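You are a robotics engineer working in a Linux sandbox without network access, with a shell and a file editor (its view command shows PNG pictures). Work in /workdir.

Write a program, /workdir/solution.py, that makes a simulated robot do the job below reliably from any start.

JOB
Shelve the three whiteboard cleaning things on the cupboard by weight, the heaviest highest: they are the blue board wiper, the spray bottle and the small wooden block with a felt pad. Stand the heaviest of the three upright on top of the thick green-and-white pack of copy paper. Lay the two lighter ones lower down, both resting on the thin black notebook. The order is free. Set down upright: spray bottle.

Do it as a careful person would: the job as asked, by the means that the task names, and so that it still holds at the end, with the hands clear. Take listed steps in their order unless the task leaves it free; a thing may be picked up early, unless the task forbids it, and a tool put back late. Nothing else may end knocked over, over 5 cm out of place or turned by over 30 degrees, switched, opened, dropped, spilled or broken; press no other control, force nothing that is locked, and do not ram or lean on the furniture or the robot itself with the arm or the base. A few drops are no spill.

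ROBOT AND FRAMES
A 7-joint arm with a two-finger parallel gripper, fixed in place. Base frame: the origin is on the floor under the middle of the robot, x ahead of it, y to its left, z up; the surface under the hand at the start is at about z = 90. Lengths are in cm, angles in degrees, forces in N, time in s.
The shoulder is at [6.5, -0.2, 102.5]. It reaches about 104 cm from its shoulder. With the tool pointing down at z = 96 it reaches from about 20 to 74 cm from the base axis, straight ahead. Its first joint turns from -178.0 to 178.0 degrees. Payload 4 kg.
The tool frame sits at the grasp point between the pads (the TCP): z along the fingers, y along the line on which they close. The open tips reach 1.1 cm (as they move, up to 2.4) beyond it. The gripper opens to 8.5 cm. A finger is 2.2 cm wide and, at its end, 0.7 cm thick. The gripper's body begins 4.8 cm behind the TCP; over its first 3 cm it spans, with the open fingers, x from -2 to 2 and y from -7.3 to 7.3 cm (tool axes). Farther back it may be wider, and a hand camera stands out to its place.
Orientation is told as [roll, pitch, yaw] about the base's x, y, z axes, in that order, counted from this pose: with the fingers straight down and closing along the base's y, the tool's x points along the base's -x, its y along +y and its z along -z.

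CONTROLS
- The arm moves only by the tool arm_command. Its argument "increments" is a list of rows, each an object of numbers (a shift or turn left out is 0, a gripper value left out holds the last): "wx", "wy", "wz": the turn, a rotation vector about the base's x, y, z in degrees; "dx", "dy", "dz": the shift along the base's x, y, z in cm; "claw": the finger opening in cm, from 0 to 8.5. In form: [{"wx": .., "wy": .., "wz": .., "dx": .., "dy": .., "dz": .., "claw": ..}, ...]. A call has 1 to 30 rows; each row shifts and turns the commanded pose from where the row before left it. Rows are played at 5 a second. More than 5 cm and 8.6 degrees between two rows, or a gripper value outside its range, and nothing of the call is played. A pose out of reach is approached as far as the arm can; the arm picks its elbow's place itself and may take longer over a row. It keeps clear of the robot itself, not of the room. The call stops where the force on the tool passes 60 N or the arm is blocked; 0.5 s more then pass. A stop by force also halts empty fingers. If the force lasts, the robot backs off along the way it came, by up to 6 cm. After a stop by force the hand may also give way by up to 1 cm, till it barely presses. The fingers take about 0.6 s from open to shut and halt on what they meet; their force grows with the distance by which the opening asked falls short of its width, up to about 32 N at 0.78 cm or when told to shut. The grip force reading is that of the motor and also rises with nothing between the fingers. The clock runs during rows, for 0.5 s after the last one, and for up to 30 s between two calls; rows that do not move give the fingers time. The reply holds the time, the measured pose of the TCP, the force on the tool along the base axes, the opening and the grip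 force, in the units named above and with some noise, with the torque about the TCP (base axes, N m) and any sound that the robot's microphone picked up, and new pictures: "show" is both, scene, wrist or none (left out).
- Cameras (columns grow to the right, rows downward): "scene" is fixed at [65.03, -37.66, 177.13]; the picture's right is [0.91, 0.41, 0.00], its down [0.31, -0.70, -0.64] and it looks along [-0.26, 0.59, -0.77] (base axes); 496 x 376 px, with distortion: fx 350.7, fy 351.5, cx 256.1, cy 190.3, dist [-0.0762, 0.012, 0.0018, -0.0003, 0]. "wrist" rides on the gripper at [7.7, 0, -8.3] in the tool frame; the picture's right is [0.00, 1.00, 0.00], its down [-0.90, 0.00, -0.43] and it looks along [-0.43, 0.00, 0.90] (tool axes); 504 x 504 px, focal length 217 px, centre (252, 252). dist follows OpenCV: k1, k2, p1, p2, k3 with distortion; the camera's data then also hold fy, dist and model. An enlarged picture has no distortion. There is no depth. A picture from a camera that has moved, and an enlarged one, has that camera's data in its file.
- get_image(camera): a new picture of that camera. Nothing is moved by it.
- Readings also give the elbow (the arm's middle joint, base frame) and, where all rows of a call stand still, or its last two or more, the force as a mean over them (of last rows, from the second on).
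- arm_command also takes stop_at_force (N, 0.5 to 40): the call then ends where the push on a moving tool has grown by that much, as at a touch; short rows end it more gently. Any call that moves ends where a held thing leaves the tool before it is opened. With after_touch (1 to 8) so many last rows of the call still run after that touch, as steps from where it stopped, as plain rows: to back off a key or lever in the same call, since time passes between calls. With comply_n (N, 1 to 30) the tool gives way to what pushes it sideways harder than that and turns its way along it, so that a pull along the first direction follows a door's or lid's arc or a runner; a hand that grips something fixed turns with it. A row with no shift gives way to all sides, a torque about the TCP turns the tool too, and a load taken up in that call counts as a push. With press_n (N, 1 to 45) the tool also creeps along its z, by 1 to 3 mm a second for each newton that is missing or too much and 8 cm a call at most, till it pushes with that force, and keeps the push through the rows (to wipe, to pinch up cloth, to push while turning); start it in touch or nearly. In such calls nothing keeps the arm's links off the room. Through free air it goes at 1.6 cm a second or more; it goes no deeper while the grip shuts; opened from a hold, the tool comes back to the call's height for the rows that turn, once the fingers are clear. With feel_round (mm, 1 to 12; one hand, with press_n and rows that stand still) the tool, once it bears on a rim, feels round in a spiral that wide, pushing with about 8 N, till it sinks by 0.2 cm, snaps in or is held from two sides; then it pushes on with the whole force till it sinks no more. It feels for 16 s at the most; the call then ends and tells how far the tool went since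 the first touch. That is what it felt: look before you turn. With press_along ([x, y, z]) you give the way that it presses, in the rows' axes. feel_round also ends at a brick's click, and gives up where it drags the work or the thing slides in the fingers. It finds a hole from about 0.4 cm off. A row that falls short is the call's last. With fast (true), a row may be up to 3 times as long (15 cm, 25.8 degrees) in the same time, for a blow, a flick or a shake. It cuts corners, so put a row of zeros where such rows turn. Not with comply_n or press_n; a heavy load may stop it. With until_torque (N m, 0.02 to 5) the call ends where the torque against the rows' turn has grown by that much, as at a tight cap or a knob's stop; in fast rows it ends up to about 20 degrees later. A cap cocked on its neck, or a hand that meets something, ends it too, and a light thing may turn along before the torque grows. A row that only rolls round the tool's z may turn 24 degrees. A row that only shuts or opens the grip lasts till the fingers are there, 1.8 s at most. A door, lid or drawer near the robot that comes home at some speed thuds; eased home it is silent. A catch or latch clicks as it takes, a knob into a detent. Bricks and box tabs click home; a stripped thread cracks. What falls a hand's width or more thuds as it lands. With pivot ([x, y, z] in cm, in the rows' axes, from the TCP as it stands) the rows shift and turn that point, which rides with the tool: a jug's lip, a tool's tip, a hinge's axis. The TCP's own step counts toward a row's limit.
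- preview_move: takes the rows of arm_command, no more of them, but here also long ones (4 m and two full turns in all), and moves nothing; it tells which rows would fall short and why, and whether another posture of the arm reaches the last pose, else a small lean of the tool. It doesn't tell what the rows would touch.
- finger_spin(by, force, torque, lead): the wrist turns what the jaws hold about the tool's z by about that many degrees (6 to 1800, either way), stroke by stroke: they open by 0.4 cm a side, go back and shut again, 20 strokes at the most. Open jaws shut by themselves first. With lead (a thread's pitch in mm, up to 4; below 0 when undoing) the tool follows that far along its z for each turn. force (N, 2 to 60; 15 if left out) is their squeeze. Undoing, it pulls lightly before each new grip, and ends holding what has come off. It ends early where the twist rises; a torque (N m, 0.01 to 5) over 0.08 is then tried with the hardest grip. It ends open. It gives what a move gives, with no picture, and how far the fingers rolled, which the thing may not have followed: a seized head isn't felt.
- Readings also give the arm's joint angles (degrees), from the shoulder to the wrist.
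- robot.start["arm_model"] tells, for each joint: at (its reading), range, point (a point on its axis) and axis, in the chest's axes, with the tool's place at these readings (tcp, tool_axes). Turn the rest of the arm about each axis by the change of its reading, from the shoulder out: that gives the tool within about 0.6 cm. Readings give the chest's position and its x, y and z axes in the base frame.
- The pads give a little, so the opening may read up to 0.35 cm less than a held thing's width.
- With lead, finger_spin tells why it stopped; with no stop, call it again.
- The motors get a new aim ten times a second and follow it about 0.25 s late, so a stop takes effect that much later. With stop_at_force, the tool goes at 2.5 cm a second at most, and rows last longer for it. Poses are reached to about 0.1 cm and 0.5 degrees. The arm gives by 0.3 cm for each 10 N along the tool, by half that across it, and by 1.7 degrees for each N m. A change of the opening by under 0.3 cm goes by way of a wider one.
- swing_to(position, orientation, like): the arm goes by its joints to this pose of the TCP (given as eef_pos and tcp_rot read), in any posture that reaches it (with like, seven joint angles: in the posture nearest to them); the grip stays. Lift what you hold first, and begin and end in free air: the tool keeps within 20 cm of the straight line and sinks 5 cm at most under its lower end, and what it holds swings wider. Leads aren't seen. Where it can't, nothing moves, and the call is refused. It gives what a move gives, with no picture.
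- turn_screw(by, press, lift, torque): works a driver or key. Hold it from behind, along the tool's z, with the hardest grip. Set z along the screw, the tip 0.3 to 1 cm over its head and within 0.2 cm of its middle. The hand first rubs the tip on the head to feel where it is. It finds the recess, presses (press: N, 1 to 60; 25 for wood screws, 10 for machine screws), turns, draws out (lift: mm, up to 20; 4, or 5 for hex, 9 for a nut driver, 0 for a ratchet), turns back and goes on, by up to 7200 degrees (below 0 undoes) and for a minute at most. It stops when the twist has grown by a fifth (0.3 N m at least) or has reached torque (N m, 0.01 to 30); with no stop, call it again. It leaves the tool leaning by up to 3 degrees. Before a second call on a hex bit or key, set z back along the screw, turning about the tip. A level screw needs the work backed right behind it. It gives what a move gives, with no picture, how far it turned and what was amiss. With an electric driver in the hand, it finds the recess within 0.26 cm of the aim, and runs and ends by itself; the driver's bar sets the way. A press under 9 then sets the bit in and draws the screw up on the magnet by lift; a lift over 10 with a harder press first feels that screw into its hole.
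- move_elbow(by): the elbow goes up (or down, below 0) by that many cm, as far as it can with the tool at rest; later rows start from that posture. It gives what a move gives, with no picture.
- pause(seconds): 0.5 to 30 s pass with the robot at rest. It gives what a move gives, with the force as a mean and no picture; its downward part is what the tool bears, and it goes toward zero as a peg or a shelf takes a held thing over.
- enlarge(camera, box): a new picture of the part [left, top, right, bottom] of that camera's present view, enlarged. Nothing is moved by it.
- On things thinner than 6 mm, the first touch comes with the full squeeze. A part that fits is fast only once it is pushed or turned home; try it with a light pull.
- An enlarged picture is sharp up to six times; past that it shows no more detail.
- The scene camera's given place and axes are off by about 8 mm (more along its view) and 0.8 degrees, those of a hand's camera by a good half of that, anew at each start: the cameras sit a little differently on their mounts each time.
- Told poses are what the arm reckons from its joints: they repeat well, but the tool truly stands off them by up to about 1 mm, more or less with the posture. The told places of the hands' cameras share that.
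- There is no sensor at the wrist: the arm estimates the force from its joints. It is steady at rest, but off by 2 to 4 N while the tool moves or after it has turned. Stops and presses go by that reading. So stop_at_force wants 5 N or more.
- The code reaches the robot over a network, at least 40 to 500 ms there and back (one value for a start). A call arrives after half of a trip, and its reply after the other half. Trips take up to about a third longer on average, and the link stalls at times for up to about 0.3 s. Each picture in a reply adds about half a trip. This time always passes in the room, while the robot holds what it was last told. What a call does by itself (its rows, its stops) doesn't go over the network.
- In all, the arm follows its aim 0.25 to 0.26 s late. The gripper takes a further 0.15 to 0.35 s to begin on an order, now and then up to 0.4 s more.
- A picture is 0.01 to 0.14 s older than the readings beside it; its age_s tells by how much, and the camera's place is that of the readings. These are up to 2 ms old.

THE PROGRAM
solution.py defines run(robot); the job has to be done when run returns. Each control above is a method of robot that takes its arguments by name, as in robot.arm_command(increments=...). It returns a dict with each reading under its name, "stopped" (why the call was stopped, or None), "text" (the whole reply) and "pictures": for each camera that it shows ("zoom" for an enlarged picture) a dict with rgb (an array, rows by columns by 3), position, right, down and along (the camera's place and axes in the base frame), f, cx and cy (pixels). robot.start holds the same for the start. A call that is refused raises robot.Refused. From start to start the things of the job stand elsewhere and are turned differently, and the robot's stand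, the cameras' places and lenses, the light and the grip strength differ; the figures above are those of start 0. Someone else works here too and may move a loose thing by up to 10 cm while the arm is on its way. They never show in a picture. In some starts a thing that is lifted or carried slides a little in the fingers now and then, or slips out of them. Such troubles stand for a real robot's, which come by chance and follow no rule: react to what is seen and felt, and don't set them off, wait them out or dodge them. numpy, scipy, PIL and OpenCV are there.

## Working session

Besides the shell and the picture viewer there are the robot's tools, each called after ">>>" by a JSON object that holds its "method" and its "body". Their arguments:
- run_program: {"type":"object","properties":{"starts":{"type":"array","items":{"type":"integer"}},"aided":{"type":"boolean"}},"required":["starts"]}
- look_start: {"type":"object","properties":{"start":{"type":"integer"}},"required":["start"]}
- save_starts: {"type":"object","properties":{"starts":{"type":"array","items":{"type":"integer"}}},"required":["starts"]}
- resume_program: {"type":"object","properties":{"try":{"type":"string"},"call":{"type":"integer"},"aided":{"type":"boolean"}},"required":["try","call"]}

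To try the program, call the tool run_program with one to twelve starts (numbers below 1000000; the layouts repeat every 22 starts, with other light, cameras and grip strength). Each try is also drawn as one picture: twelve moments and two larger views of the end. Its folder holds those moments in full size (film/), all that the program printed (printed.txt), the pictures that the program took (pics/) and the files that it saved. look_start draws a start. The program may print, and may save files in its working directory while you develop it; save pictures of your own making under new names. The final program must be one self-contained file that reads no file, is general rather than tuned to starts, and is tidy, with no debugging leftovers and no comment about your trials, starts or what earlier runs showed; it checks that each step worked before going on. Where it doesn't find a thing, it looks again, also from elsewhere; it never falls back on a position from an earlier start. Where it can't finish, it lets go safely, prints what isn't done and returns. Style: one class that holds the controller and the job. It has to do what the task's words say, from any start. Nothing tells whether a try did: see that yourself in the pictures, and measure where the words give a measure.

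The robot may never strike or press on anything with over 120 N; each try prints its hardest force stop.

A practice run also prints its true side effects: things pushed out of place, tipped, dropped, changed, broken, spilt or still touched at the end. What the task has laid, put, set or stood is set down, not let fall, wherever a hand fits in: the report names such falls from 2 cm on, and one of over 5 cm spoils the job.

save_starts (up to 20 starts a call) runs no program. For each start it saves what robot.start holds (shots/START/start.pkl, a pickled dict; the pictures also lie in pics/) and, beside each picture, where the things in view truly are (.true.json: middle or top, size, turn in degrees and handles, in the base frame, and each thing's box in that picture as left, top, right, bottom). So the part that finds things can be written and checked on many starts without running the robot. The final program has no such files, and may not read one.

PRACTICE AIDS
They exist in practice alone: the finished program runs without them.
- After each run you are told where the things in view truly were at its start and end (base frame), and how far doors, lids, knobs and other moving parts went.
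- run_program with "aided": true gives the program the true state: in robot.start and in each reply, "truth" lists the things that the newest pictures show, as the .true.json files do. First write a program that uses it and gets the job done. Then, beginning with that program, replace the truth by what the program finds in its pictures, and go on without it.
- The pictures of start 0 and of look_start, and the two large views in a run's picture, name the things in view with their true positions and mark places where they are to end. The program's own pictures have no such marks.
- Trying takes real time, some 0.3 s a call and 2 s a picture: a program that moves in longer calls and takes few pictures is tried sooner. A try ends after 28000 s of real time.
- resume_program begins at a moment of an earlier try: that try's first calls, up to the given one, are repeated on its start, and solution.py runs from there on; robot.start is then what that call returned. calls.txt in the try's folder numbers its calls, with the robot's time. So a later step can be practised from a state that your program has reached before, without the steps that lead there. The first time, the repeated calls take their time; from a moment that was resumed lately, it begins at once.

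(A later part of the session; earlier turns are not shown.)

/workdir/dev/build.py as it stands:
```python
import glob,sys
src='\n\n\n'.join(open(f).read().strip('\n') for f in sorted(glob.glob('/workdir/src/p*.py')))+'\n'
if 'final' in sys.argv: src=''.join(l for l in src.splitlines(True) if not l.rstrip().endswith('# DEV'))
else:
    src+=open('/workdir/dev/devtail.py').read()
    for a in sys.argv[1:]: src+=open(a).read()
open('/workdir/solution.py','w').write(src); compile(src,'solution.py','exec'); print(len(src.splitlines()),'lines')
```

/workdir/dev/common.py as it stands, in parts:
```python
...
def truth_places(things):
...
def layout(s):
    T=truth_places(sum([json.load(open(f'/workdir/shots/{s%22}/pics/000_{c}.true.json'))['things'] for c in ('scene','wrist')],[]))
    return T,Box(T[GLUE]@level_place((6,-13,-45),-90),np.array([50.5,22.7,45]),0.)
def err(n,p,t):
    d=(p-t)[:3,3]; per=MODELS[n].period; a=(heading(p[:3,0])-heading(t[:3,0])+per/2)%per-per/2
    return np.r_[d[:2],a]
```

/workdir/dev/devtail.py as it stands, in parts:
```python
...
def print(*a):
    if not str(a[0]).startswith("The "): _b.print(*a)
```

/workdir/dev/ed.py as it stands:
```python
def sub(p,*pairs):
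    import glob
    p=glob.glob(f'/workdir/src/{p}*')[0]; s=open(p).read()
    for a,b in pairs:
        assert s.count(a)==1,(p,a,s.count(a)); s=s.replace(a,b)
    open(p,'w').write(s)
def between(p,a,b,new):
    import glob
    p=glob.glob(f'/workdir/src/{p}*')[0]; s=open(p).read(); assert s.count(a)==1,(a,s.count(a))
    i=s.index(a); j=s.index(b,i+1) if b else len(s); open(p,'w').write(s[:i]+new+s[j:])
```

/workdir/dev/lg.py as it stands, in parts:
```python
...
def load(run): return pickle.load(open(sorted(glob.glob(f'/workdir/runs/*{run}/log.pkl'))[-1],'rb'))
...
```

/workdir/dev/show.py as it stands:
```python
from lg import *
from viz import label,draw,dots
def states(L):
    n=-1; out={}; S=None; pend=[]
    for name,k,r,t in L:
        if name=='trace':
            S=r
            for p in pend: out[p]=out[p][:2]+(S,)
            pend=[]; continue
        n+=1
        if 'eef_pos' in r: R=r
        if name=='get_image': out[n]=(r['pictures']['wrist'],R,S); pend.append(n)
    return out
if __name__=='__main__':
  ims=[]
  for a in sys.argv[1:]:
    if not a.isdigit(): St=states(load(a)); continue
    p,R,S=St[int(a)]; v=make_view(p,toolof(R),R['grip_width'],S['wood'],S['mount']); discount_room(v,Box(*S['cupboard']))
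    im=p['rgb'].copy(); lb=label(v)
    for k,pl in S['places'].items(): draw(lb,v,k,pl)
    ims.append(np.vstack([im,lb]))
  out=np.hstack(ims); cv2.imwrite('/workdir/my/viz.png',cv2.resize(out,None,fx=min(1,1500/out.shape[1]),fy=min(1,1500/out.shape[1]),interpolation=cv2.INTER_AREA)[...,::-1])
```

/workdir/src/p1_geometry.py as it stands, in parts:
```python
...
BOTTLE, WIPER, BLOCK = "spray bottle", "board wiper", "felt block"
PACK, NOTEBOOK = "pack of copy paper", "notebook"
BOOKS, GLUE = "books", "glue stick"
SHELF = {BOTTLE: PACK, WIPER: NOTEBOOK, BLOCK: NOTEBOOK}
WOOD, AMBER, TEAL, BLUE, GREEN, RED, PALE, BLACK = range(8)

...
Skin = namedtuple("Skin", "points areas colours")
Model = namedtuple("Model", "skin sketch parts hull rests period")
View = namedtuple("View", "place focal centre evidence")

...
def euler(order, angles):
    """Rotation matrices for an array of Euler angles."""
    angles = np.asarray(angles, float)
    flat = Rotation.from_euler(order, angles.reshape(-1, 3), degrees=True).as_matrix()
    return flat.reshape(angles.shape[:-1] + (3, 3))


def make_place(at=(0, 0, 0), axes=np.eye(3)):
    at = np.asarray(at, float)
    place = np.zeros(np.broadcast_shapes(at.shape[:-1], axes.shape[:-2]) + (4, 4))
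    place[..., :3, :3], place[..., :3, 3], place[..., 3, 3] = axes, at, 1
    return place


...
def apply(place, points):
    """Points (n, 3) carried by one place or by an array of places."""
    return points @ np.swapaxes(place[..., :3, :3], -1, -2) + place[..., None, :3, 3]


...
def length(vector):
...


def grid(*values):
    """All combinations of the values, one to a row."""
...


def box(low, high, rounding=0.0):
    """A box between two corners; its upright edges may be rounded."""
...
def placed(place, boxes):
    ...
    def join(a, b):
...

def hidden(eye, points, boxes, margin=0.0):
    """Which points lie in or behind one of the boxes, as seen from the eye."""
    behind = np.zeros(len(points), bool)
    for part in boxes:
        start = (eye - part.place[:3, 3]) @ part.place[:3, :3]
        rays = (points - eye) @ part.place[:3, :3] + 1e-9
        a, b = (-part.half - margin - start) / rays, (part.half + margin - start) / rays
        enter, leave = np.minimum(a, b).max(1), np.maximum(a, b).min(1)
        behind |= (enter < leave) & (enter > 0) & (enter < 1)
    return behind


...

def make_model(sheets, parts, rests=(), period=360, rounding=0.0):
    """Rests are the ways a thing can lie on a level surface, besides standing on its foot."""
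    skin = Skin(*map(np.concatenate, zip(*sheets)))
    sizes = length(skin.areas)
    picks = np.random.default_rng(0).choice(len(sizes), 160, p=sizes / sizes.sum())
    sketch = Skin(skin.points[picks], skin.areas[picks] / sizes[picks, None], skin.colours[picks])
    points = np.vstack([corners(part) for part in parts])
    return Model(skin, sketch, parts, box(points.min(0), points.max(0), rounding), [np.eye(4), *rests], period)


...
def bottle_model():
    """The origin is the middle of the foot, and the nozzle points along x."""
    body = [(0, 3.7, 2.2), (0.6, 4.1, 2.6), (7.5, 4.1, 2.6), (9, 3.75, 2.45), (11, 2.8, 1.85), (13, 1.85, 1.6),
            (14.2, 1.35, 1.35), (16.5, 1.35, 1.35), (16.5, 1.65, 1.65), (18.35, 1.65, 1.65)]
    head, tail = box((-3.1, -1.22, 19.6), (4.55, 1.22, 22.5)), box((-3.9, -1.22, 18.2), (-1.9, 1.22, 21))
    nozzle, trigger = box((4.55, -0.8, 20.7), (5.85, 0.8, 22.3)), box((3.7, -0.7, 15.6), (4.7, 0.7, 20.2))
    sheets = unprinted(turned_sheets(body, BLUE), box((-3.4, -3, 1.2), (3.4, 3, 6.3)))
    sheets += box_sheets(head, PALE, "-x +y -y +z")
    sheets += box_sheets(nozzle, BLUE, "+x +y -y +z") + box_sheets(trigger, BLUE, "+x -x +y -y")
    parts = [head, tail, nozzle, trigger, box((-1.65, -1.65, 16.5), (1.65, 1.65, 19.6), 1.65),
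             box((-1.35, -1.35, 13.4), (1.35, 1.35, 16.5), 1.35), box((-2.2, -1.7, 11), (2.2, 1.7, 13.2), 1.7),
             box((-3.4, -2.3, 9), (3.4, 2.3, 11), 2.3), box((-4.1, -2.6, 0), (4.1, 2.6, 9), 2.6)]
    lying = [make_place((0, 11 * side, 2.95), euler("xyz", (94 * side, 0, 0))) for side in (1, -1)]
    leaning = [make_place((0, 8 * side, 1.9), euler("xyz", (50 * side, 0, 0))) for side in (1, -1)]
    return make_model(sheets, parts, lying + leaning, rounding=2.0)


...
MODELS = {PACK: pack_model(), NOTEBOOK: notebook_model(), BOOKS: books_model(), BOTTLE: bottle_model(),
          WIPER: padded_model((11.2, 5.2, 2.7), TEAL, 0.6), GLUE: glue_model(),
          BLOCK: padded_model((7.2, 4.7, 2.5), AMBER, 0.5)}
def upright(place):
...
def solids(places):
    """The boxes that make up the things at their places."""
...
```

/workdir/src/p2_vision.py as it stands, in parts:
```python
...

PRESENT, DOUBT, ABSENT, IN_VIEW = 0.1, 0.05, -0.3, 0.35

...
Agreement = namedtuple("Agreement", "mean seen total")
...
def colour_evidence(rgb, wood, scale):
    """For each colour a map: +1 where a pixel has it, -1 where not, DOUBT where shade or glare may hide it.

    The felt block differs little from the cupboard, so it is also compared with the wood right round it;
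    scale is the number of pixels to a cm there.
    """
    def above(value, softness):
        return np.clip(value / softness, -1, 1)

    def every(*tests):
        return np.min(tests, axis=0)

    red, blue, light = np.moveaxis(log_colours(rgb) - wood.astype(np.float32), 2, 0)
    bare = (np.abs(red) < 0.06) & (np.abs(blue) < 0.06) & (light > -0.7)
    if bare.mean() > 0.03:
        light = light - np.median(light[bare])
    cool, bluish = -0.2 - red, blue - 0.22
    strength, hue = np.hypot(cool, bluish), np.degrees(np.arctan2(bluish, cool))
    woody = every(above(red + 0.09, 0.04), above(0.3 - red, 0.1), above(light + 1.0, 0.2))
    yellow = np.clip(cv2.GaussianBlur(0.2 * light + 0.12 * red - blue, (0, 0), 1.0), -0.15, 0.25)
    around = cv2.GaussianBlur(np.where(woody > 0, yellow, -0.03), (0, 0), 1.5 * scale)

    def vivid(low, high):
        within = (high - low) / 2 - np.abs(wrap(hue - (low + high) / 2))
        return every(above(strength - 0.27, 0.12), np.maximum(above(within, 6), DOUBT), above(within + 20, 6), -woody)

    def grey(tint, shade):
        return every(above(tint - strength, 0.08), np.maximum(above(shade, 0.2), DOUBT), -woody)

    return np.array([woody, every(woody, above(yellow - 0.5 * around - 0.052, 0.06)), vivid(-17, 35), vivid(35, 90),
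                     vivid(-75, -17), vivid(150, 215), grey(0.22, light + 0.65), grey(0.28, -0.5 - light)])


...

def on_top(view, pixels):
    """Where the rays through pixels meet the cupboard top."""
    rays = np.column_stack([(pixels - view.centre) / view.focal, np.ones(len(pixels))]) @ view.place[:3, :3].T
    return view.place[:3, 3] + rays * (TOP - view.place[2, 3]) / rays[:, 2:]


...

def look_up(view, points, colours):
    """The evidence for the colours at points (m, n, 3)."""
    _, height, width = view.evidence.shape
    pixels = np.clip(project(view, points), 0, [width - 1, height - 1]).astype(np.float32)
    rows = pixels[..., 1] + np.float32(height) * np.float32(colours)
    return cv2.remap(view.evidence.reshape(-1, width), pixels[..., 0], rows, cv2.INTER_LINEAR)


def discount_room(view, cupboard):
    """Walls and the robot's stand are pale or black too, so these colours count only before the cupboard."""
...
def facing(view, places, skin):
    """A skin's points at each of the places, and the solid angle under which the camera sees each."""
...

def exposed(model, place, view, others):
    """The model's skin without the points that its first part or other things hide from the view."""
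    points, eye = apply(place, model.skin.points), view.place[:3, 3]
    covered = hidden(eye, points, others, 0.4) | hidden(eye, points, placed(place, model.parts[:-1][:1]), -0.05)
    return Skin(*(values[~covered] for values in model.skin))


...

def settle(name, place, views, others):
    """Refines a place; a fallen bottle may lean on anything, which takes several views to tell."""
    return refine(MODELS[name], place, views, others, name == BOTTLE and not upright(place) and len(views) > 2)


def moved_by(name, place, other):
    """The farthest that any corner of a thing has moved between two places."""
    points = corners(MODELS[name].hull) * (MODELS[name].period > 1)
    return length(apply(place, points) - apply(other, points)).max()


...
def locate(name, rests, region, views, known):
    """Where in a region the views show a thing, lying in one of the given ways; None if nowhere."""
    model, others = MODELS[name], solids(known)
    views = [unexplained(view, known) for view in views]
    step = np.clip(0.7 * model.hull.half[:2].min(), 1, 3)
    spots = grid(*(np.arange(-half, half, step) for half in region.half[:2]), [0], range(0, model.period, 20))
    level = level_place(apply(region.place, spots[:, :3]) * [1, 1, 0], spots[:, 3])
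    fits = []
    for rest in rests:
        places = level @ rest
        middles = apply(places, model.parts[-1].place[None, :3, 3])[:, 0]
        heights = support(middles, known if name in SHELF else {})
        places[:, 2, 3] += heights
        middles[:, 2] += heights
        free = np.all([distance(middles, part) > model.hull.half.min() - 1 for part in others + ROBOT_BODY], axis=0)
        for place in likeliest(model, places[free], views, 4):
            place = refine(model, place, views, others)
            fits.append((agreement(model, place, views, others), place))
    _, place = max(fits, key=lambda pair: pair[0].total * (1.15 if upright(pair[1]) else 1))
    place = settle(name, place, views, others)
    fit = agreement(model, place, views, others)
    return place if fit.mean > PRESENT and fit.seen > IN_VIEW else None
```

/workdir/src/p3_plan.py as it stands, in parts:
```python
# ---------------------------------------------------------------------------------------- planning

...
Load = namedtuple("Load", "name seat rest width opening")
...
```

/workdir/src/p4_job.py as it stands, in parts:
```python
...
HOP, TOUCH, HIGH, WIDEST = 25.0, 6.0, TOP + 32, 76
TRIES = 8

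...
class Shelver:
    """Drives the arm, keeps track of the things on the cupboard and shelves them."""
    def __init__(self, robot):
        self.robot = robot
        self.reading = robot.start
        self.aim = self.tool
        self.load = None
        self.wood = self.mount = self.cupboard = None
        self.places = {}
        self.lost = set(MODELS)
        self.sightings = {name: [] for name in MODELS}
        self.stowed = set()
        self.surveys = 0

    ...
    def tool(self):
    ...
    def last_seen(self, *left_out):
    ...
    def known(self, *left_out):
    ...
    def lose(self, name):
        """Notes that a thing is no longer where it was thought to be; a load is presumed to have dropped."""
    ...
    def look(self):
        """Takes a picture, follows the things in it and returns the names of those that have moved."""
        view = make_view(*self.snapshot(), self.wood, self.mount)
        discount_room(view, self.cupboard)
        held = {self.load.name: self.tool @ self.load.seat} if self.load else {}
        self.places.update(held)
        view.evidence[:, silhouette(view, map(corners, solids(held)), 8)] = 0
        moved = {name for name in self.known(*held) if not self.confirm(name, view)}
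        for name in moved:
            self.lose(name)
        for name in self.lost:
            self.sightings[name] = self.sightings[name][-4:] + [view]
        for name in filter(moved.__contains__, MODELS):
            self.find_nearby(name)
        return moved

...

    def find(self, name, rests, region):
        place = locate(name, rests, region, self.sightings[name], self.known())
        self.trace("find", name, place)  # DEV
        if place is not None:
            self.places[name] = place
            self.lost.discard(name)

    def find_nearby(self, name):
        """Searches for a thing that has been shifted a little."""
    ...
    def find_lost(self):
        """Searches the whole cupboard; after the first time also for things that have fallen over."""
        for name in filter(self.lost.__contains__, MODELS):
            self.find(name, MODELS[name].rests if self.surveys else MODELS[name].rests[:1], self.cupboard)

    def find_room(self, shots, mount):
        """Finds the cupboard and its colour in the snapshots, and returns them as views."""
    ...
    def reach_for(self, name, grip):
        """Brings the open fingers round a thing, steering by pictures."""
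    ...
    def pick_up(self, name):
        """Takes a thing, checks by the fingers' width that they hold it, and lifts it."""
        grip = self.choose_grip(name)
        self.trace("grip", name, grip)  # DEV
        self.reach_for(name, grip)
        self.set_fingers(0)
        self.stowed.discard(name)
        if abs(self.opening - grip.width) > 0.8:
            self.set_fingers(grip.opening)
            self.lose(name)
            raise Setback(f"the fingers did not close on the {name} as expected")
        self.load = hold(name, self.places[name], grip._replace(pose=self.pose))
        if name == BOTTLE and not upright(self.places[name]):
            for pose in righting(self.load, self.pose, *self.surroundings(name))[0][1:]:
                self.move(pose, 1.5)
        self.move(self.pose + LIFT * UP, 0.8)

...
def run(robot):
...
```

View /workdir/my/viz.png

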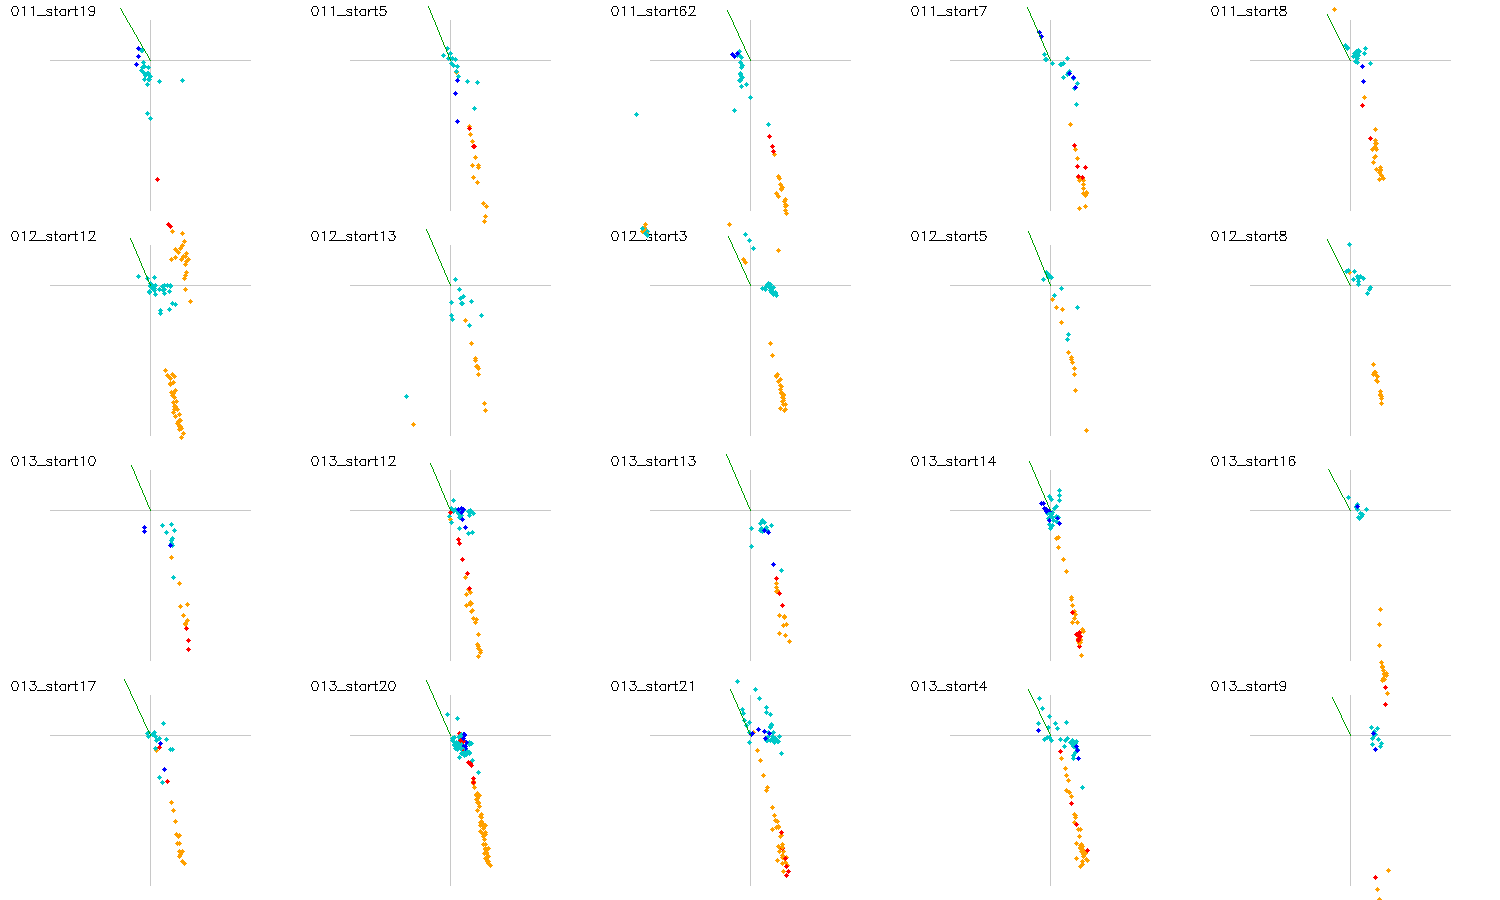

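```bash
cd /workdir/dev && python3 - <<'E'
from ed import *
between('p1','def hidden(','# ------------------------------------------------------------------------------------',
'''def first_hit(eye, rays, boxes, margin):
    """After how many of its lengths each ray from the eye comes within a margin of one of the boxes."""
    nearest = np.full(len(rays), np.inf, np.float32)
    for part in boxes:
        start = (eye - part.place[:3, 3]) @ part.place[:3, :3]
        faces = np.float32([-part.half - margin - start, part.half + margin - start])
        a, b = faces[..., None] / np.float32(part.place[:3, :3].T @ rays.T + 1e-9)
        enter, leave = np.minimum(a, b).max(0), np.maximum(a, b).min(0)
        nearest = np.where((0 < enter) & (enter < np.minimum(leave, nearest)), enter, nearest)
    return nearest


''')
sub('p1',("WOOD, AMBER, TEAL, BLUE, GREEN, RED, PALE, BLACK = range(8)","WOOD, AMBER, TEAL, BLUE, GREEN, RED, PALE, BLACK, PATTERN = range(9)"),
('"skin sketch parts hull rests period")','"skin sketch parts hull rests period overhangs")'),
('"place focal centre evidence")','"place focal centre evidence depth", defaults=[None])'),
('''def make_model(sheets, parts, rests=(), period=360, rounding=0.0):
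    """Rests are the ways a thing can lie on a level surface, besides standing on its foot."""''',
'''def make_model(sheets, parts, rests=(), period=360, rounding=0.0, overhangs=()):
    """Rests are the ways a thing can lie besides on its foot; overhangs are parts that can hide the others."""'''),
('''    return Model(skin, sketch, parts, box(points.min(0), points.max(0), rounding), [np.eye(4), *rests], period)''',
'''    hull = box(points.min(0), points.max(0), rounding)
    return Model(skin, sketch, parts, hull, [np.eye(4), *rests], period, overhangs)'''),
("lying + leaning, rounding=2.0)","lying + leaning, rounding=2.0, overhangs=[head])"))
sub('p2',('''    scale is the number of pixels to a cm there.
''','''    scale is the number of pixels to a cm there. The last map holds the fine pattern of light and dark.
'''),
('''1.5 * scale)
''','''1.5 * scale)
    pattern = cv2.GaussianBlur(light, (0, 0), 0.15 * scale) - cv2.GaussianBlur(light, (0, 0), 0.6 * scale)
'''),
("grey(0.28, -0.5 - light)])","grey(0.28, -0.5 - light), pattern])"),
('''def on_top(view, pixels):
    """Where the rays through pixels meet the cupboard top."""
    rays = np.column_stack([(pixels - view.centre) / view.focal, np.ones(len(pixels))]) @ view.place[:3, :3].T
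''','''def rays_through(view, pixels):
    return np.column_stack([(pixels - view.centre) / view.focal, np.ones(len(pixels))]) @ view.place[:3, :3].T


def on_top(view, pixels):
    """Where the rays through pixels meet the cupboard top."""
    rays = rays_through(view, pixels)
'''),
('''def look_up(view, points, colours):
    """The evidence for the colours at points (m, n, 3)."""''','''def screened(view, boxes):
    """The view with the depths beyond which the boxes hide things from it."""
    _, height, width = view.evidence.shape
    rows, columns = range(1, height, 3), range(1, width, 3)
    depth = first_hit(view.place[:3, 3], rays_through(view, grid(rows, columns)[:, ::-1]), boxes, 0.4)
    return view._replace(depth=depth.reshape(len(rows), -1).repeat(3, 0).repeat(3, 1))


def look_up(view, points, colours):
    """The evidence for the colours at points (m, n, 3); zero where they are hidden."""'''),
('''    return cv2.remap(view.evidence.reshape(-1, width), pixels[..., 0], rows, cv2.INTER_LINEAR)
''','''    values = cv2.remap(view.evidence.reshape(-1, width), pixels[..., 0], rows, cv2.INTER_LINEAR)
    if view.depth is not None:
        values *= (points - view.place[:3, 3]) @ view.place[:3, 2] < cv2.remap(view.depth, pixels, None, cv2.INTER_NEAREST)
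    return values
'''))
between('p2','def exposed(','def moved_by(','''def exposed(model, place, view):
    """The model's skin without the points that its own overhangs hide from the view."""
    eye = view.place[:3, 3]
    seen = first_hit(eye, apply(place, model.skin.points) - eye, placed(place, model.overhangs), -0.05) > 1
    return Skin(*(values[seen] for values in model.skin))


def agreement(model, place, views):
    """How well the views bear out that a thing is at a place."""
    evidence = seen = total = 0.0
    for view in views:
        skin = exposed(model, place, view)
        points, weights = facing(view, place[None], skin)
        shares = weights / (facing(view, place[None], model.skin)[1].sum() + 1e-12)
        values = look_up(view, points, skin.colours)
        evidence += (values * shares).sum()
        seen += shares[values != 0].sum()
        total += (values * weights).sum()
    return Agreement(evidence / max(seen, 1e-6), seen, total)


def sameness(model, place, views):
    """How alike (-1 to 1) two views show the pattern of light and dark on a thing at a place."""
    patterns = []
    for view in views:
        points, weights = facing(view, place[None], model.skin)
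        patterns.append(look_up(view, points, PATTERN)[0] * (weights[0] > 0))
    a, b = np.array(patterns)[:, np.all(patterns, axis=0)]
    return a @ b / (length(a) * length(b) + 1e-9) if len(a) > 100 else 0.0


def refine(model, place, views, tumbled=False):
    """The best place near the given one. Only a tumbled thing may change its height and its lean."""
    rng = np.random.default_rng(0)
    radius = length(model.hull.half[:2] if upright(place) else model.hull.half)
    scale, tries = ([1, 1, 1, 5, 5, 12], 120) if tumbled else ([1, 1, 0, 0, 0, 70 / radius], 30)
    for steps in ((1.2, 1.0, 0.7, 0.5, 0.4), (0.4, 0.3, 0.2, 0.12, 0.07, 0.04)):
        skins = [(view, exposed(model, place, view)) for view in views]
        for step in np.repeat(steps, 1 + tumbled):
            moves = np.vstack([np.zeros(6), rng.uniform(-step, step, (tries, 6))]) * scale
            pivot = place @ model.hull.place if tumbled else make_place((place @ model.hull.place)[:3, 3])
            places = pivot @ make_place(moves[:, :3], euler("xyz", moves[:, 3:])) @ np.linalg.inv(pivot) @ place
            scores = np.zeros(len(places))
            for view, skin in skins:
                points, weights = facing(view, places, skin)
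                scores += (look_up(view, points, skin.colours) * weights).sum(1)
            place = places[scores.argmax()]
    return place


def settle(name, place, views):
    """Refines a place; a fallen bottle may lean on anything, which takes several views to tell."""
    return refine(MODELS[name], place, views, name == BOTTLE and not upright(place) and len(views) > 2)


''')
sub('p2',("place = refine(model, place, views, others)\n            fits.append((agreement(model, place, views, others), place))","place = refine(model, place, views)\n            fits.append((agreement(model, place, views), place))"),
("settle(name, place, views, others)\n    fit = agreement(model, place, views, others)","settle(name, place, views)\n    fit = agreement(model, place, views)"))
between('p4','        moved = {name for name in self.known(*held)','    def find(self','''        views = {name: screened(view, solids(self.known(name))) for name in MODELS}
        moved = {name for name in self.known(*held) if not self.confirm(name, views[name])}
        for name in moved:
            self.lose(name)
        for name in self.lost:
            self.sightings[name] = self.sightings[name][-4:] + [views[name]]
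        for name in filter(moved.__contains__, MODELS):
            self.find_nearby(name)
        return moved

    def confirm(self, name, view):
        """Improves a thing's place with a new view; False if the view shows that it isn't there any more."""
        model, place, views = MODELS[name], self.places[name], self.sightings[name][-4:] + [view]
        before = agreement(model, place, [view])
        if before.seen < IN_VIEW:
            return True
        fitted = refine(model, place, [view])
        after = agreement(model, fitted, [view])
        self.trace("confirm", name, before, after, moved_by(name, place, fitted), len(views) > 1 and sameness(model, place, views[-2:]))  # DEV
        gain = (after.mean - before.mean) * min(before.seen, after.seen)
        amiss = after.mean < ABSENT or (gain > 0.2 and moved_by(name, place, fitted) > 1.5)
        if amiss and (len(views) < 2 or sameness(model, place, views[-2:]) < SAME):
            return False
        self.sightings[name] = views
        if not amiss:
            self.places[name] = settle(name, place, views)
        return True

''')
sub('p4',('''        place = locate(name, rests, region, self.sightings[name], self.known())
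''','''        self.sightings[name] = [screened(view, solids(self.known())) for view in self.sightings[name]]
        place = locate(name, rests, region, self.sightings[name], self.known())
'''),("self.sightings[name][-4:] + [views[name]]","self.sightings[name][-4:] + [view]"),
('''        views = {name: screened(view, solids(self.known(name))) for name in MODELS}
        moved = {name for name in self.known(*held) if not self.confirm(name, views[name])}
''','''        moved = {name for name in self.known(*held)
                 if not self.confirm(name, screened(view, solids(self.last_seen(name))))}
'''))
sub('p2',("PRESENT, DOUBT, ABSENT, IN_VIEW = 0.1, 0.05, -0.3, 0.35","PRESENT, DOUBT, ABSENT, IN_VIEW, SAME = 0.1, 0.05, -0.3, 0.35, 0.7"))
E
cat > replay.py <<'E'
"replays the tracking on logged pictures"
from lg import *
cv2.setNumThreads(1)
def one(f):
    L=pickle.load(open(f,'rb')); run=f.split('/')[3]; E=L[-1][2]
    if E['mount'] is None: return run,[],{}
    class Rb: start=L[0][2]
    s=Shelver(Rb); T,_=layout(int(run.split('start')[1])); n=-1; shots=[]; ev=[]; worst={}; prevT={}; tilted=set()
    def trace(*a):
        if a[0]=='confirm':
            k=a[1]; ev.append(('c',n,k,a[2][0],a[3][0],a[2][1],a[4],float(a[5]),moved_by(k,prevT.get(k,T[k]),T[k]),length(err(k,s.places[k],T[k])[:2]),k in tilted,length(s.tool[:3,3]-T[k][:3,3]))); prevT[k]=T[k]
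        if a[0]=='find':
            ev.append(('f',n,a[1],None if a[2] is None else err(a[1],a[2],T[a[1]]))); prevT[a[1]]=T[a[1]]
    s.trace=trace; t0=time.process_time()
    for i,(name,k,r,t) in enumerate(L):
        if name=='trace':
            if k[0] in('grip','end') and s.lost: s.surveys+=1; s.find_lost()
            continue
        n+=1
        if 'eef_pos' in r: s.reading=r
        if 'truth' in r:
            T.update({a:b for a,b in truth_places(r['truth']).items() if a!=BOOKS})
            tilted=(tilted-set(truth_places(r['truth'])))|set(truth_places([x for x in r['truth'] if x.get('tilt',0)>6]))
        if name!='get_image': continue
        shot=(r['pictures']['wrist'],s.tool,s.opening)
        if s.mount is None:
            shots.append(shot)
            if len(shots)==5:
                views=s.find_room(shots,E['mount'])
                for v in views: discount_room(v,s.cupboard)
                s.mount,s.sightings=E['mount'],{m:views for m in MODELS}; s.find_lost()
            continue
        S=next(x[2] for x in L[i:] if x[0]=='trace'); holding=s.reading['grip_force']>8 and s.opening>1
        if holding: s.load=Load(*(next(x[2]['load'] for x in L[:i][::-1] if x[0]=='trace' and x[2]['load'])+(5,))[:5])
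        else:
            P=next((x[2]['load'] for x in L[:i][::-1] if x[0]=='trace'),None)
            if P: m=P[0]; s.load=None; s.places[m]=S['places'][m]; s.sightings[m]=[]; prevT.pop(m,0); (s.lost.add if s.opening<1 else s.lost.discard)(m)
        s.snapshot=lambda:shot; s.look()
        for o in (NOTEBOOK,PACK,BOOKS,GLUE):
            if o in s.known():
                e=err(o,s.places[o],T[o]); d=length(e[:2])+abs(np.radians(e[2]))*length(MODELS[o].hull.half[:2])
                if d>worst.get(o,(0,))[0]: worst[o]=(d,n)
    print(run,'cpu %.0f'%(time.process_time()-t0),' '.join('%s %.1f@%d'%(o[:4],*v) for o,v in worst.items()),'|',' '.join('%d%s%s'%(e[1],e[2][:4],'?' if e[3] is None else '(%.1f)'%length(e[3][:2])) for e in ev if e[0]=='f' and (e[1]>10 or e[3] is None or length(e[3][:2])>1)),flush=True)
    return run,ev,worst
if __name__=='__main__':
    from multiprocessing import Pool
    with Pool(2) as p: R=p.map(one,sorted(sum([glob.glob(f'/workdir/runs/{a}*/log.pkl') for a in sys.argv[1:]],[])),1)
    pickle.dump(R,open('replay.pkl','wb'))
E
time python3 replay.py 011 013
```

```text
011_start1 cpu 51 note 0.7@107 pack 0.7@37 book 0.7@107 glue 0.2@64 | 75felt(0.2)
011_start11 cpu 78 note 0.8@32 pack 0.5@28 book 0.8@24 glue 0.3@131 | 96felt(0.1)
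011_start15 cpu 42 note 0.6@97 pack 1.0@94 book 0.6@97 glue 0.2@13 | 
011_start19 cpu 40 note 0.6@101 pack 0.5@13 book 0.7@17 glue 0.5@101 | 47boar(0.5)
011_start5 cpu 57 note 1.0@88 pack 0.6@16 glue 0.4@92 book 1.4@49 | 10book? 16book(0.3) 85boar(0.3)
011_start62 cpu 52 note 0.5@82 pack 0.6@32 book 0.6@124 glue 0.4@94 | 96felt(0.1)
011_start7 cpu 31 note 0.7@90 pack 0.8@13 book 3.0@27 glue 0.5@49 | 94book(0.0)
011_start8 cpu 40 note 0.8@39 pack 2.1@107 book 0.7@105 glue 0.4@19 | 77felt(1.2) 79felt(0.1)
013_start10 cpu 40 note 0.8@83 pack 0.7@99 book 0.7@43 glue 0.5@99 | 
013_start13 cpu 35 note 0.7@21 pack 0.7@36 book 0.2@110 glue 0.3@77 | 47boar(0.2)
013_start12 cpu 45 note 0.5@37 pack 0.6@29 book 1.0@47 glue 0.3@72 | 45boar(0.3)
013_start16 cpu 39 note 0.8@109 pack 0.8@61 book 0.7@125 glue 0.3@127 | 
013_start14 cpu 52 note 0.6@139 pack 0.6@25 book 0.6@137 glue 0.5@123 | 73felt(0.1) 104felt(0.4)
013_start17 cpu 30 note 0.7@57 pack 0.6@29 book 0.6@13 glue 0.3@75 | 
013_start21 cpu 54 note 0.6@75 pack 0.6@36 book 0.6@103 glue 0.8@21 | 25felt? 36felt(0.2)
013_start20 cpu 102 note 0.8@191 pack 0.6@71 book 0.6@13 glue 0.4@234 | 37spra(0.1) 66spra(0.1)
013_start9 cpu 29 note 0.7@62 pack 1.7@95 book 0.7@13 glue 0.1@95 | 
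013_start4 cpu 101 note 1.0@34 pack 0.5@34 book 1.5@23 glue 0.4@240 | 72boar(0.4) 81boar(0.2) 130felt(0.2) 157felt(0.0) 186felt(0.1)
real	7m56.907s
user	15m9.462s
sys	0m8.405s
```

```bash
cd /workdir/dev && cat > rep2.py <<'E'
import pickle,numpy as np
R=pickle.load(open('replay.pkl','rb'))
print('run n name before after seen move same truemove esterr tilted dist')
for run,ev,w in R:
    for e in ev:
        if e[0]=='c':
            amiss=e[4]<-0.3 or ((e[4]-e[3])*e[5]>0.2 and e[6]>1.5); true=e[8]>1 and e[9]>1 or e[8]>1.5
            if amiss or true: print(run[4:],e[1],e[2][:5],' '.join('%.2f'%x for x in e[3:10]),int(e[10]),'%.0f'%e[11],'AMISS' if amiss else '','TRUE' if true else '')
for nm in ('felt','boar','spra'):
    print(nm,np.percentile([e[7] for _,ev,_ in R for e in ev if e[0]=='c' and e[2][:4]==nm and e[8]<.3 and e[11]<(30 if nm=='spra' else 11)],[0,2,5,10,25,50]).round(2))
E
python3 rep2.py
```

```text
run n name before after seen move same truemove esterr tilted dist
start1 75 felt  -0.84 -0.36 1.00 4.85 0.47 7.99 7.87 0 10 AMISS TRUE
start19 47 board -1.00 -0.21 1.00 4.74 0.02 7.85 7.63 0 10 AMISS TRUE
start5 47 board 0.41 0.80 0.65 1.86 0.87 0.00 0.24 0 54 AMISS 
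start62 51 felt  0.25 0.61 0.73 2.20 0.00 0.00 0.19 0 19 AMISS 
start7 29 books 0.37 0.64 1.00 2.82 0.92 0.00 2.11 0 58 AMISS 
start7 31 books 0.37 0.62 1.00 3.32 0.98 0.00 2.11 0 62 AMISS 
start7 38 books 0.18 0.63 0.53 3.72 0.77 0.00 2.11 0 80 AMISS 
start7 41 books 0.27 0.64 0.86 3.84 0.88 0.00 2.11 0 59 AMISS 
start7 94 books -0.32 0.61 1.00 2.76 0.61 0.00 2.11 0 44 AMISS 
start8 77 felt  -0.41 0.40 1.00 3.19 -0.02 4.36 4.33 0 9 AMISS TRUE
start8 79 felt  -0.63 0.51 1.00 4.74 -0.27 3.00 4.24 0 19 AMISS TRUE
start12 45 board -1.00 -0.98 1.00 7.58 0.10 9.61 9.65 0 13 AMISS TRUE
start12 82 felt  -0.36 -0.36 1.00 0.23 0.92 0.00 0.22 0 2 AMISS 
start13 47 board -0.38 0.41 1.00 3.94 -0.06 6.26 6.47 0 10 AMISS TRUE
start14 71 felt  0.04 0.35 1.00 0.97 0.39 1.57 1.48 0 8  TRUE
start14 73 felt  -0.89 -0.68 1.00 7.42 -0.04 5.95 6.80 0 9 AMISS TRUE
start20 57 felt  0.34 0.75 0.72 1.77 0.73 0.00 0.32 0 68 AMISS 
start20 133 felt  -0.48 -0.25 1.00 3.83 0.92 0.00 0.16 0 3 AMISS 
start20 189 felt  -0.45 -0.15 1.00 7.18 0.91 0.00 0.20 0 2 AMISS 
start20 214 felt  -0.47 -0.21 1.00 6.94 0.94 0.00 0.25 0 2 AMISS 
start21 17 felt  -0.22 -0.49 0.61 5.70 0.96 0.00 0.31 0 32 AMISS 
start21 19 felt  -0.28 0.33 0.55 4.21 0.95 0.00 0.31 0 30 AMISS 
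start21 21 felt  -0.37 0.38 0.54 3.93 0.99 0.00 0.38 0 29 AMISS 
start21 25 felt  -0.66 -0.31 0.81 3.16 0.00 0.00 5.10 0 34 AMISS 
start21 96 felt  0.52 0.66 1.00 1.43 0.27 1.64 0.11 0 13  TRUE
start4 81 board -0.20 0.71 1.00 4.08 -0.09 5.41 5.17 0 9 AMISS TRUE
start4 199 felt  -0.35 -0.33 0.95 2.08 0.90 0.00 0.29 0 2 AMISS 
felt [0.22 0.76 0.81 0.86 0.92 0.96]
boar [0.   0.   0.32 0.75 0.84 0.92]
spra [-0.01  0.    0.    0.23  0.55  0.73]
```

```bash
cd /workdir/dev && python3 - <<'E'
from ed import *
sub('p4',('''        if not amiss:
            self.places[name] = settle(name, place, views)
''','''        self.places[name] = settle(name, place, [view for view in views if agreement(model, place, [view]).mean > 0])
'''))
E
python3 lg.py 013_start21 77 106 -v | grep -v get_image | sed -E 's/(pack|note|book|spra|boar|glue) [-0-9.>()]+ [0-9.]+;//g' | grep -v '^ *$' | cut -c1-140; python3 show.py 013_start21 92 94 96
```

```text
   find felt block (array([11.88, 35.11, 92.35]), np.float64(0.0), array([-0.82, -0.69,  2.1 ]))
   grip felt block [ 12.9  35.8  92.8 130.1   0.   10. ] [5.7 2.5 6.3]
78 arm_c 2 claw t183 [ 52.4  12.3 128.1  15.1  -0.5  24. ] w 5.73 fz -1.9 
79 arm_c 9  t186 [ 39.6  19.7 119.6  53.3  -0.2  19.3] w 5.73 fz -1.5 
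            felt 0.56>0.58(1.0) 1.2;
81 arm_c 9  t190 [ 26.8  27.  111.2  91.9  -0.3  14.6] w 5.73 fz -1.4 
           felt 0.59>0.60(1.0) 0.7;
83 arm_c 9  t194 [ 14.   34.4 102.8 130.4  -0.2   9.8] w 5.73 fz -0.1 
        felt 0.47>0.61(1.0) 1.2;
85 arm_c 8 G t197 [ 12.9  34.7 100.3 114.    0.    9.8] w 5.73 fz -0.6 
         felt 0.37>0.46(1.0) 2.4;
87 arm_c 6 G t199 [ 12.6  34.9  97.9 112.    0.    9.8] w 5.73 fz -0.3 
        felt 0.30>0.45(1.0) 3.3;
89 arm_c 8 G t202 [ 13.6  35.5  95.5 126.8  -0.1   9.9] w 5.73 fz 0.6 
        felt 0.23>0.28(1.0) 2.4;
91 arm_c 9 G t206 [ 12.4  36.   93.  149.2  -0.3   9.9] w 5.73 fz 2.1 
       felt 0.33>0.49(1.0) 1.3;
93 arm_c 2 claw t208 [ 12.4  36.   93.  149.1  -0.4   9.9] w 4.71 fz 2.2 
94 arm_c 2 claw t210 [ 12.4  36.   93.  149.1  -0.4   9.9] w 5.73 fz 2.4 
95 arm_c 11  t212 [ 13.9  35.  102.9 149.1  -0.4   9.9] w 5.73 fz 1.1 
97 arm_c 8  t215 [ 14.9  37.4 114.  112.7  -0.2   9.1] w 5.73 fz 0.2 
99 arm_c 8  t218 [ 15.9  39.6 125.1  76.1  -0.1   7.7] w 5.73 fz -0.7 
101 arm_c 2 claw t221 [ 15.9  39.7 125.1  76.2  -0.1   7.7] w 8.51 fz 0.0 
102 arm_c 5  t223 [ 26.6  35.3 125.1  60.   -0.2   8. ] w 8.51 fz -0.2 
104 arm_c 9  t227 [ 42.2  19.  125.1  27.9  -0.1   8. ] w 8.51 fz -1.7 
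   find felt block (array([12.83, 35.83, 90.  ]), np.float64(1.0), array([ 0.03,  0.03, -0.43]))
   grip felt block [ 11.6  36.6  92.6 -30.4   0.   10. ] [7.9 4.7 5.9]
106 arm_c 2 claw t242 [ 42.2  19.  125.1  28.   -0.2   8.1] w 7.91 fz -2.0 Traceback (most recent call last):
  File "/workdir/dev/show.py", line 18, in <module>
    p,R,S=St[int(a)]; v=make_view(p,toolof(R),R['grip_width'],S['wood'],S['mount']); discount_room(v,Box(*S['cupboard']))
          ~~^^^^^^^^
KeyError: 94
```

```bash
cd /workdir/dev && python3 - <<'E'
from ed import *
sub('p4',('''        """Searches the whole cupboard; after the first time also for things that have fallen over."""
        for name in filter(self.lost.__contains__, MODELS):
            self.find(name, MODELS[name].rests if self.surveys else MODELS[name].rests[:1], self.cupboard)
''','''        """Searches the whole cupboard. A thing that has been handled, or is long missing, may have fallen over."""
        for name in filter(self.lost.__contains__, MODELS):
            rests = MODELS[name].rests
            self.find(name, rests if name in self.handled or self.surveys > 2 else rests[:1], self.cupboard)
'''),
("        self.stowed = set()\n","        self.handled, self.stowed = set(), set()\n"),
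("        self.reach_for(name, grip)\n","        self.handled.add(name)\n        self.reach_for(name, grip)\n"),
("TRIES = 8","TRIES = 10"))
E
python3 lg.py 011_start11 10 42 -v | grep -v get_image | sed -E 's/(pack|note|book|felt|boar|glue) [-0-9.>()]+ [0-9.]+;//g' | grep -v '^ *$' | cut -c1-140;  python3 lg.py 013_start20 24 68 | grep -v get_image | cut -c1-140
```

```text
   find pack of copy paper (array([62.21, 20.61, 90.  ]), np.float64(1.0), array([ 0.11, -0.29, -0.44]))
   find notebook (array([42.17, 44.57, 90.  ]), np.float64(1.0), array([-0.23,  0.17, -0.59]))
   find books (array([12.69, 64.18, 90.  ]), np.float64(1.0), array([-0.04,  0.08, -0.3 ]))
   find spray bottle (array([23.23, 52.82, 90.  ]), np.float64(1.0), array([-0.17, -0.18,  0.57]))
   find board wiper (array([ 5.94, 45.29, 90.  ]), np.float64(1.0), array([ 0.04, -0.11, -0.34]))
   find glue stick (array([19.29, 44.67, 90.  ]), np.float64(1.0), array([-0.01, -0.13, -0.24]))
   find felt block (array([22.27, 36.18, 90.  ]), np.float64(1.0), array([0.07, 0.28, 1.09]))
   grip spray bottle [ 23.2  52.8 111.4 225.6   0.  -25. ] [7.2 2.4 5.8]
11 arm_c 2 claw t36 [ 16.6  42.7 125.9  75.8  -0.2  14.9] w 7.21 fz 0.8 
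12 arm_c 9  t39 [ 19.6  43.1 117.6  98.8  -4.2   1.3] w 7.21 fz 1.6 
         spra 0.65>0.72(0.9) 0.4;   
14 arm_c 16  t45 [ 20.   46.5 119.  161.9  -2.1 -11.8] w 7.24 fz -1.2 
15 arm_c 16  t49 [ 20.2  49.7 120.4 225.3  -0.4 -25.3] w 7.21 fz -0.2 
         spra 0.40>0.51(0.9) 1.3;  
17 arm_c 5 G t52 [ 20.8  50.4 118.  225.3  -0.4 -25.2] w 7.21 fz -0.9 
         spra 0.39>0.48(0.9) 1.4;  
19 arm_c 5 G t56 [ 21.6  50.9 115.8 226.2  -0.3 -25.2] w 7.21 fz 0.5 
         spra 0.37>0.45(0.9) 1.3; 
21 arm_c 5 G t59 [ 22.   51.4 113.5 226.7  -0.3 -25.2] w 7.21 fz 2.2 
         spra 0.32>0.37(0.9) 1.3; 
23 arm_c 5 G t62 [ 22.4  51.8 111.3 227.2  -0.3 -25.1] w 7.21 fz -1.8 
         spra 0.28>0.29(0.9) 1.3; 
25 arm_c 2 claw t66 [ 22.4  51.8 111.3 227.2  -0.3 -25.2] w 2.4 fz -2.1 
26 arm_c 7  t68 [ 22.4  51.7 114.8 227.2  -0.3 -25. ] w 2.4 fz -6.3 
   release spray bottle [ 62.6  20.6 116.6 169.3   0.  -25. ] [ 4.4  2.4 -0. ]
27 arm_c 14  t72 [ 32.9  45.7 117.1 212.3   0.  -25.3] w 2.4 fz -7.0 
29 arm_c 14  t77 [ 43.6  39.6 119.5 197.8   0.1 -25.3] w 2.4 fz -7.2 
31 arm_c 15  t82 [ 53.1  30.1 119.7 183.6  -0.2 -25. ] w 2.4 fz -7.0 
33 arm_c 15  t86 [ 62.6  20.5 120.  169.2   0.  -25.1] w 2.4 fz -6.2 
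35 arm_c 19 G t92 [ 62.7  20.5 116.5 169.2   0.  -25.2] w 2.4 fz -0.6 stopped in row 16: the force on the tool changed by as much 
36 arm_c 5 G t93 [ 62.6  20.5 116.5 169.2  -0.  -25.3] w 2.4 fz -2.6 stopped in row 4: the force on the tool changed by as much a
37 arm_c 2 claw t95 [ 62.6  20.5 116.5 169.2  -0.  -25.3] w 4.48 fz 0.2 
38 arm_c 11  t98 [ 58.5  21.3 125.5 169.2  -0.  -25.3] w 4.48 fz -2.1 
        spra 0.30>0.37(0.9) 0.5;
   grip board wiper [ 5.8 44.  92.4 86.   0.  -0. ] [8.5 5.2 6.1]
40 arm_c 2 claw t102 [ 58.4  21.3 125.5 169.2  -0.2 -25. ] w 8.48 fz -3.3 
41 arm_c 9  t104 [ 40.9  28.9 117.8 141.6  -0.4 -16.9] w 8.48 fz -0.8 
24 arm_c 23  t60 [ 46.1  43.1 117.4  71.3  -0.1  35. ] w 2.39 fz -3.5 
26 arm_c 23  t66 [ 59.9  27.6 120.   53.6  -0.1  34.9] w 2.39 fz -5.2 
28 arm_c 14  t70 [ 69.4  19.6 120.2  38.9  -0.2  35. ] w 0.0 fz 0.1 stopped in row 14: the held thing left the tool; the command
29 arm_c 10  t73 [ 65.3  16.4 127.6  38.9  -0.2  35. ] w 0.0 fz 0.5 
31 arm_c 7  t76 [ 51.4  15.2 128.   18.5   0.1  24.1] w 0.0 fz -0.9 
33 arm_c 2 claw t78 [ 51.5  15.2 128.   18.6   0.2  24. ] w 8.48 fz -0.8 
34 arm_c 9  t81 [ 39.9  33.9 128.   44.9   0.1  24.1] w 8.48 fz -0.4 
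36 arm_c 8  t85 [ 23.4  44.7 128.   68.6   0.   23.7] w 8.48 fz 1.0 
   find spray bottle (array([66.85, 21.11, 95.2 ]), np.float64(1.0), array([-0.08, -0.06, -1.87]))
   grip spray bottle [ 66.8  21.1 116.6  40.1   0.   30. ] [7.2 2.4 5.6]
38 arm_c 2 claw t101 [ 23.4  44.7 128.   68.5   0.1  23.7] w 7.2 fz 0.9 
39 arm_c 10  t103 [ 43.2  31.2 126.7  54.4   0.   26.8] w 7.2 fz 0.7 
41 arm_c 10  t108 [ 63.1  17.8 125.2  40.3  -0.1  29.8] w 7.2 fz -0.6 
43 arm_c 6 G t110 [ 64.2  18.6 123.1  42.2   0.   29.8] w 7.2 fz 0.9 
45 arm_c 6 G t113 [ 65.1  19.6 121.   42.2  -0.   29.7] w 7.2 fz -0.4 
47 arm_c 6 G t116 [ 66.   20.4 118.8  42.2  -0.   29.7] w 7.2 fz -0.2 
49 arm_c 6 G t119 [ 67.1  21.3 116.7  42.2  -0.1  29.8] w 7.2 fz 0.6 
51 arm_c 2 claw t121 [ 67.   21.3 116.6  41.8  -0.1  29.8] w 2.39 fz 0.1 
52 arm_c 7  t123 [ 67.   21.3 120.1  41.8  -0.1  29.7] w 2.39 fz -5.6 
   release spray bottle [ 69.1  19.5 116.6  40.5   0.   30. ] [ 4.4  2.4 -0. ]
53 arm_c 3  t125 [ 69.   19.5 120.1  40.4   0.1  30.1] w 1.41 fz -1.3 
55 arm_c 19 G t126 [ 69.   19.5 120.1  40.4   0.2  30.1] w 0.0 fz 0.3 stopped in row 1: the held thing left the tool; the commande
56 arm_c 10  t129 [ 65.6  16.6 127.9  40.4   0.2  30.1] w 0.0 fz 0.5 
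   find felt block (array([16.01, 45.21, 90.  ]), np.float64(1.0), array([-0.69,  0.81, -2.05]))
58 arm_c 6  t132 [ 53.3  18.9 126.5  35.9  -0.1  19.2] w 0.0 fz -0.9 
60 arm_c 6  t135 [ 41.   21.4 125.   31.7  -0.2   8.2] w 0.0 fz -0.9 
62 arm_c 2 claw t138 [ 41.   21.4 125.   31.7  -0.1   8. ] w 8.48 fz -0.5 
63 arm_c 8  t140 [ 27.7  34.9 125.   57.9  -0.2   7.9] w 8.48 fz -1.4 
65 arm_c 6  t143 [ 15.9  39.8 125.   76.1   0.    7.9] w 8.48 fz 0.7 
   find spray bottle (array([69.1 , 19.55, 95.2 ]), np.float64(1.0), array([ 0.06, -0.01, -3.69]))
   grip spray bottle [ 69.1  19.6 116.6  37.3   0.   30. ] [7.2 2.4 5.6]
67 arm_c 2 claw t159 [ 15.9  39.8 125.   76.1  -0.1   8. ] w 7.2 fz 0.4 
68 arm_c 8  t161 [ 32.3  32.  125.1  63.2   0.   15.5] w 7.2 fz -0.8 
```

```bash
cd /workdir/dev && python3 build.py final && awk 'length>120{print FILENAME": "FNR": "length}' ../solution.py; python3 -m pyflakes ../solution.py 2>&1 | head; python3 build.py; df -h /workdir | tail -1; du -sh ../runs
```

```text
1324 lines
../solution.py: 465: 123
python3.13: No module named pyflakes
1357 lines
/dev/vda        252G  4.0G   78G   5% /
2.0G	../runs
```

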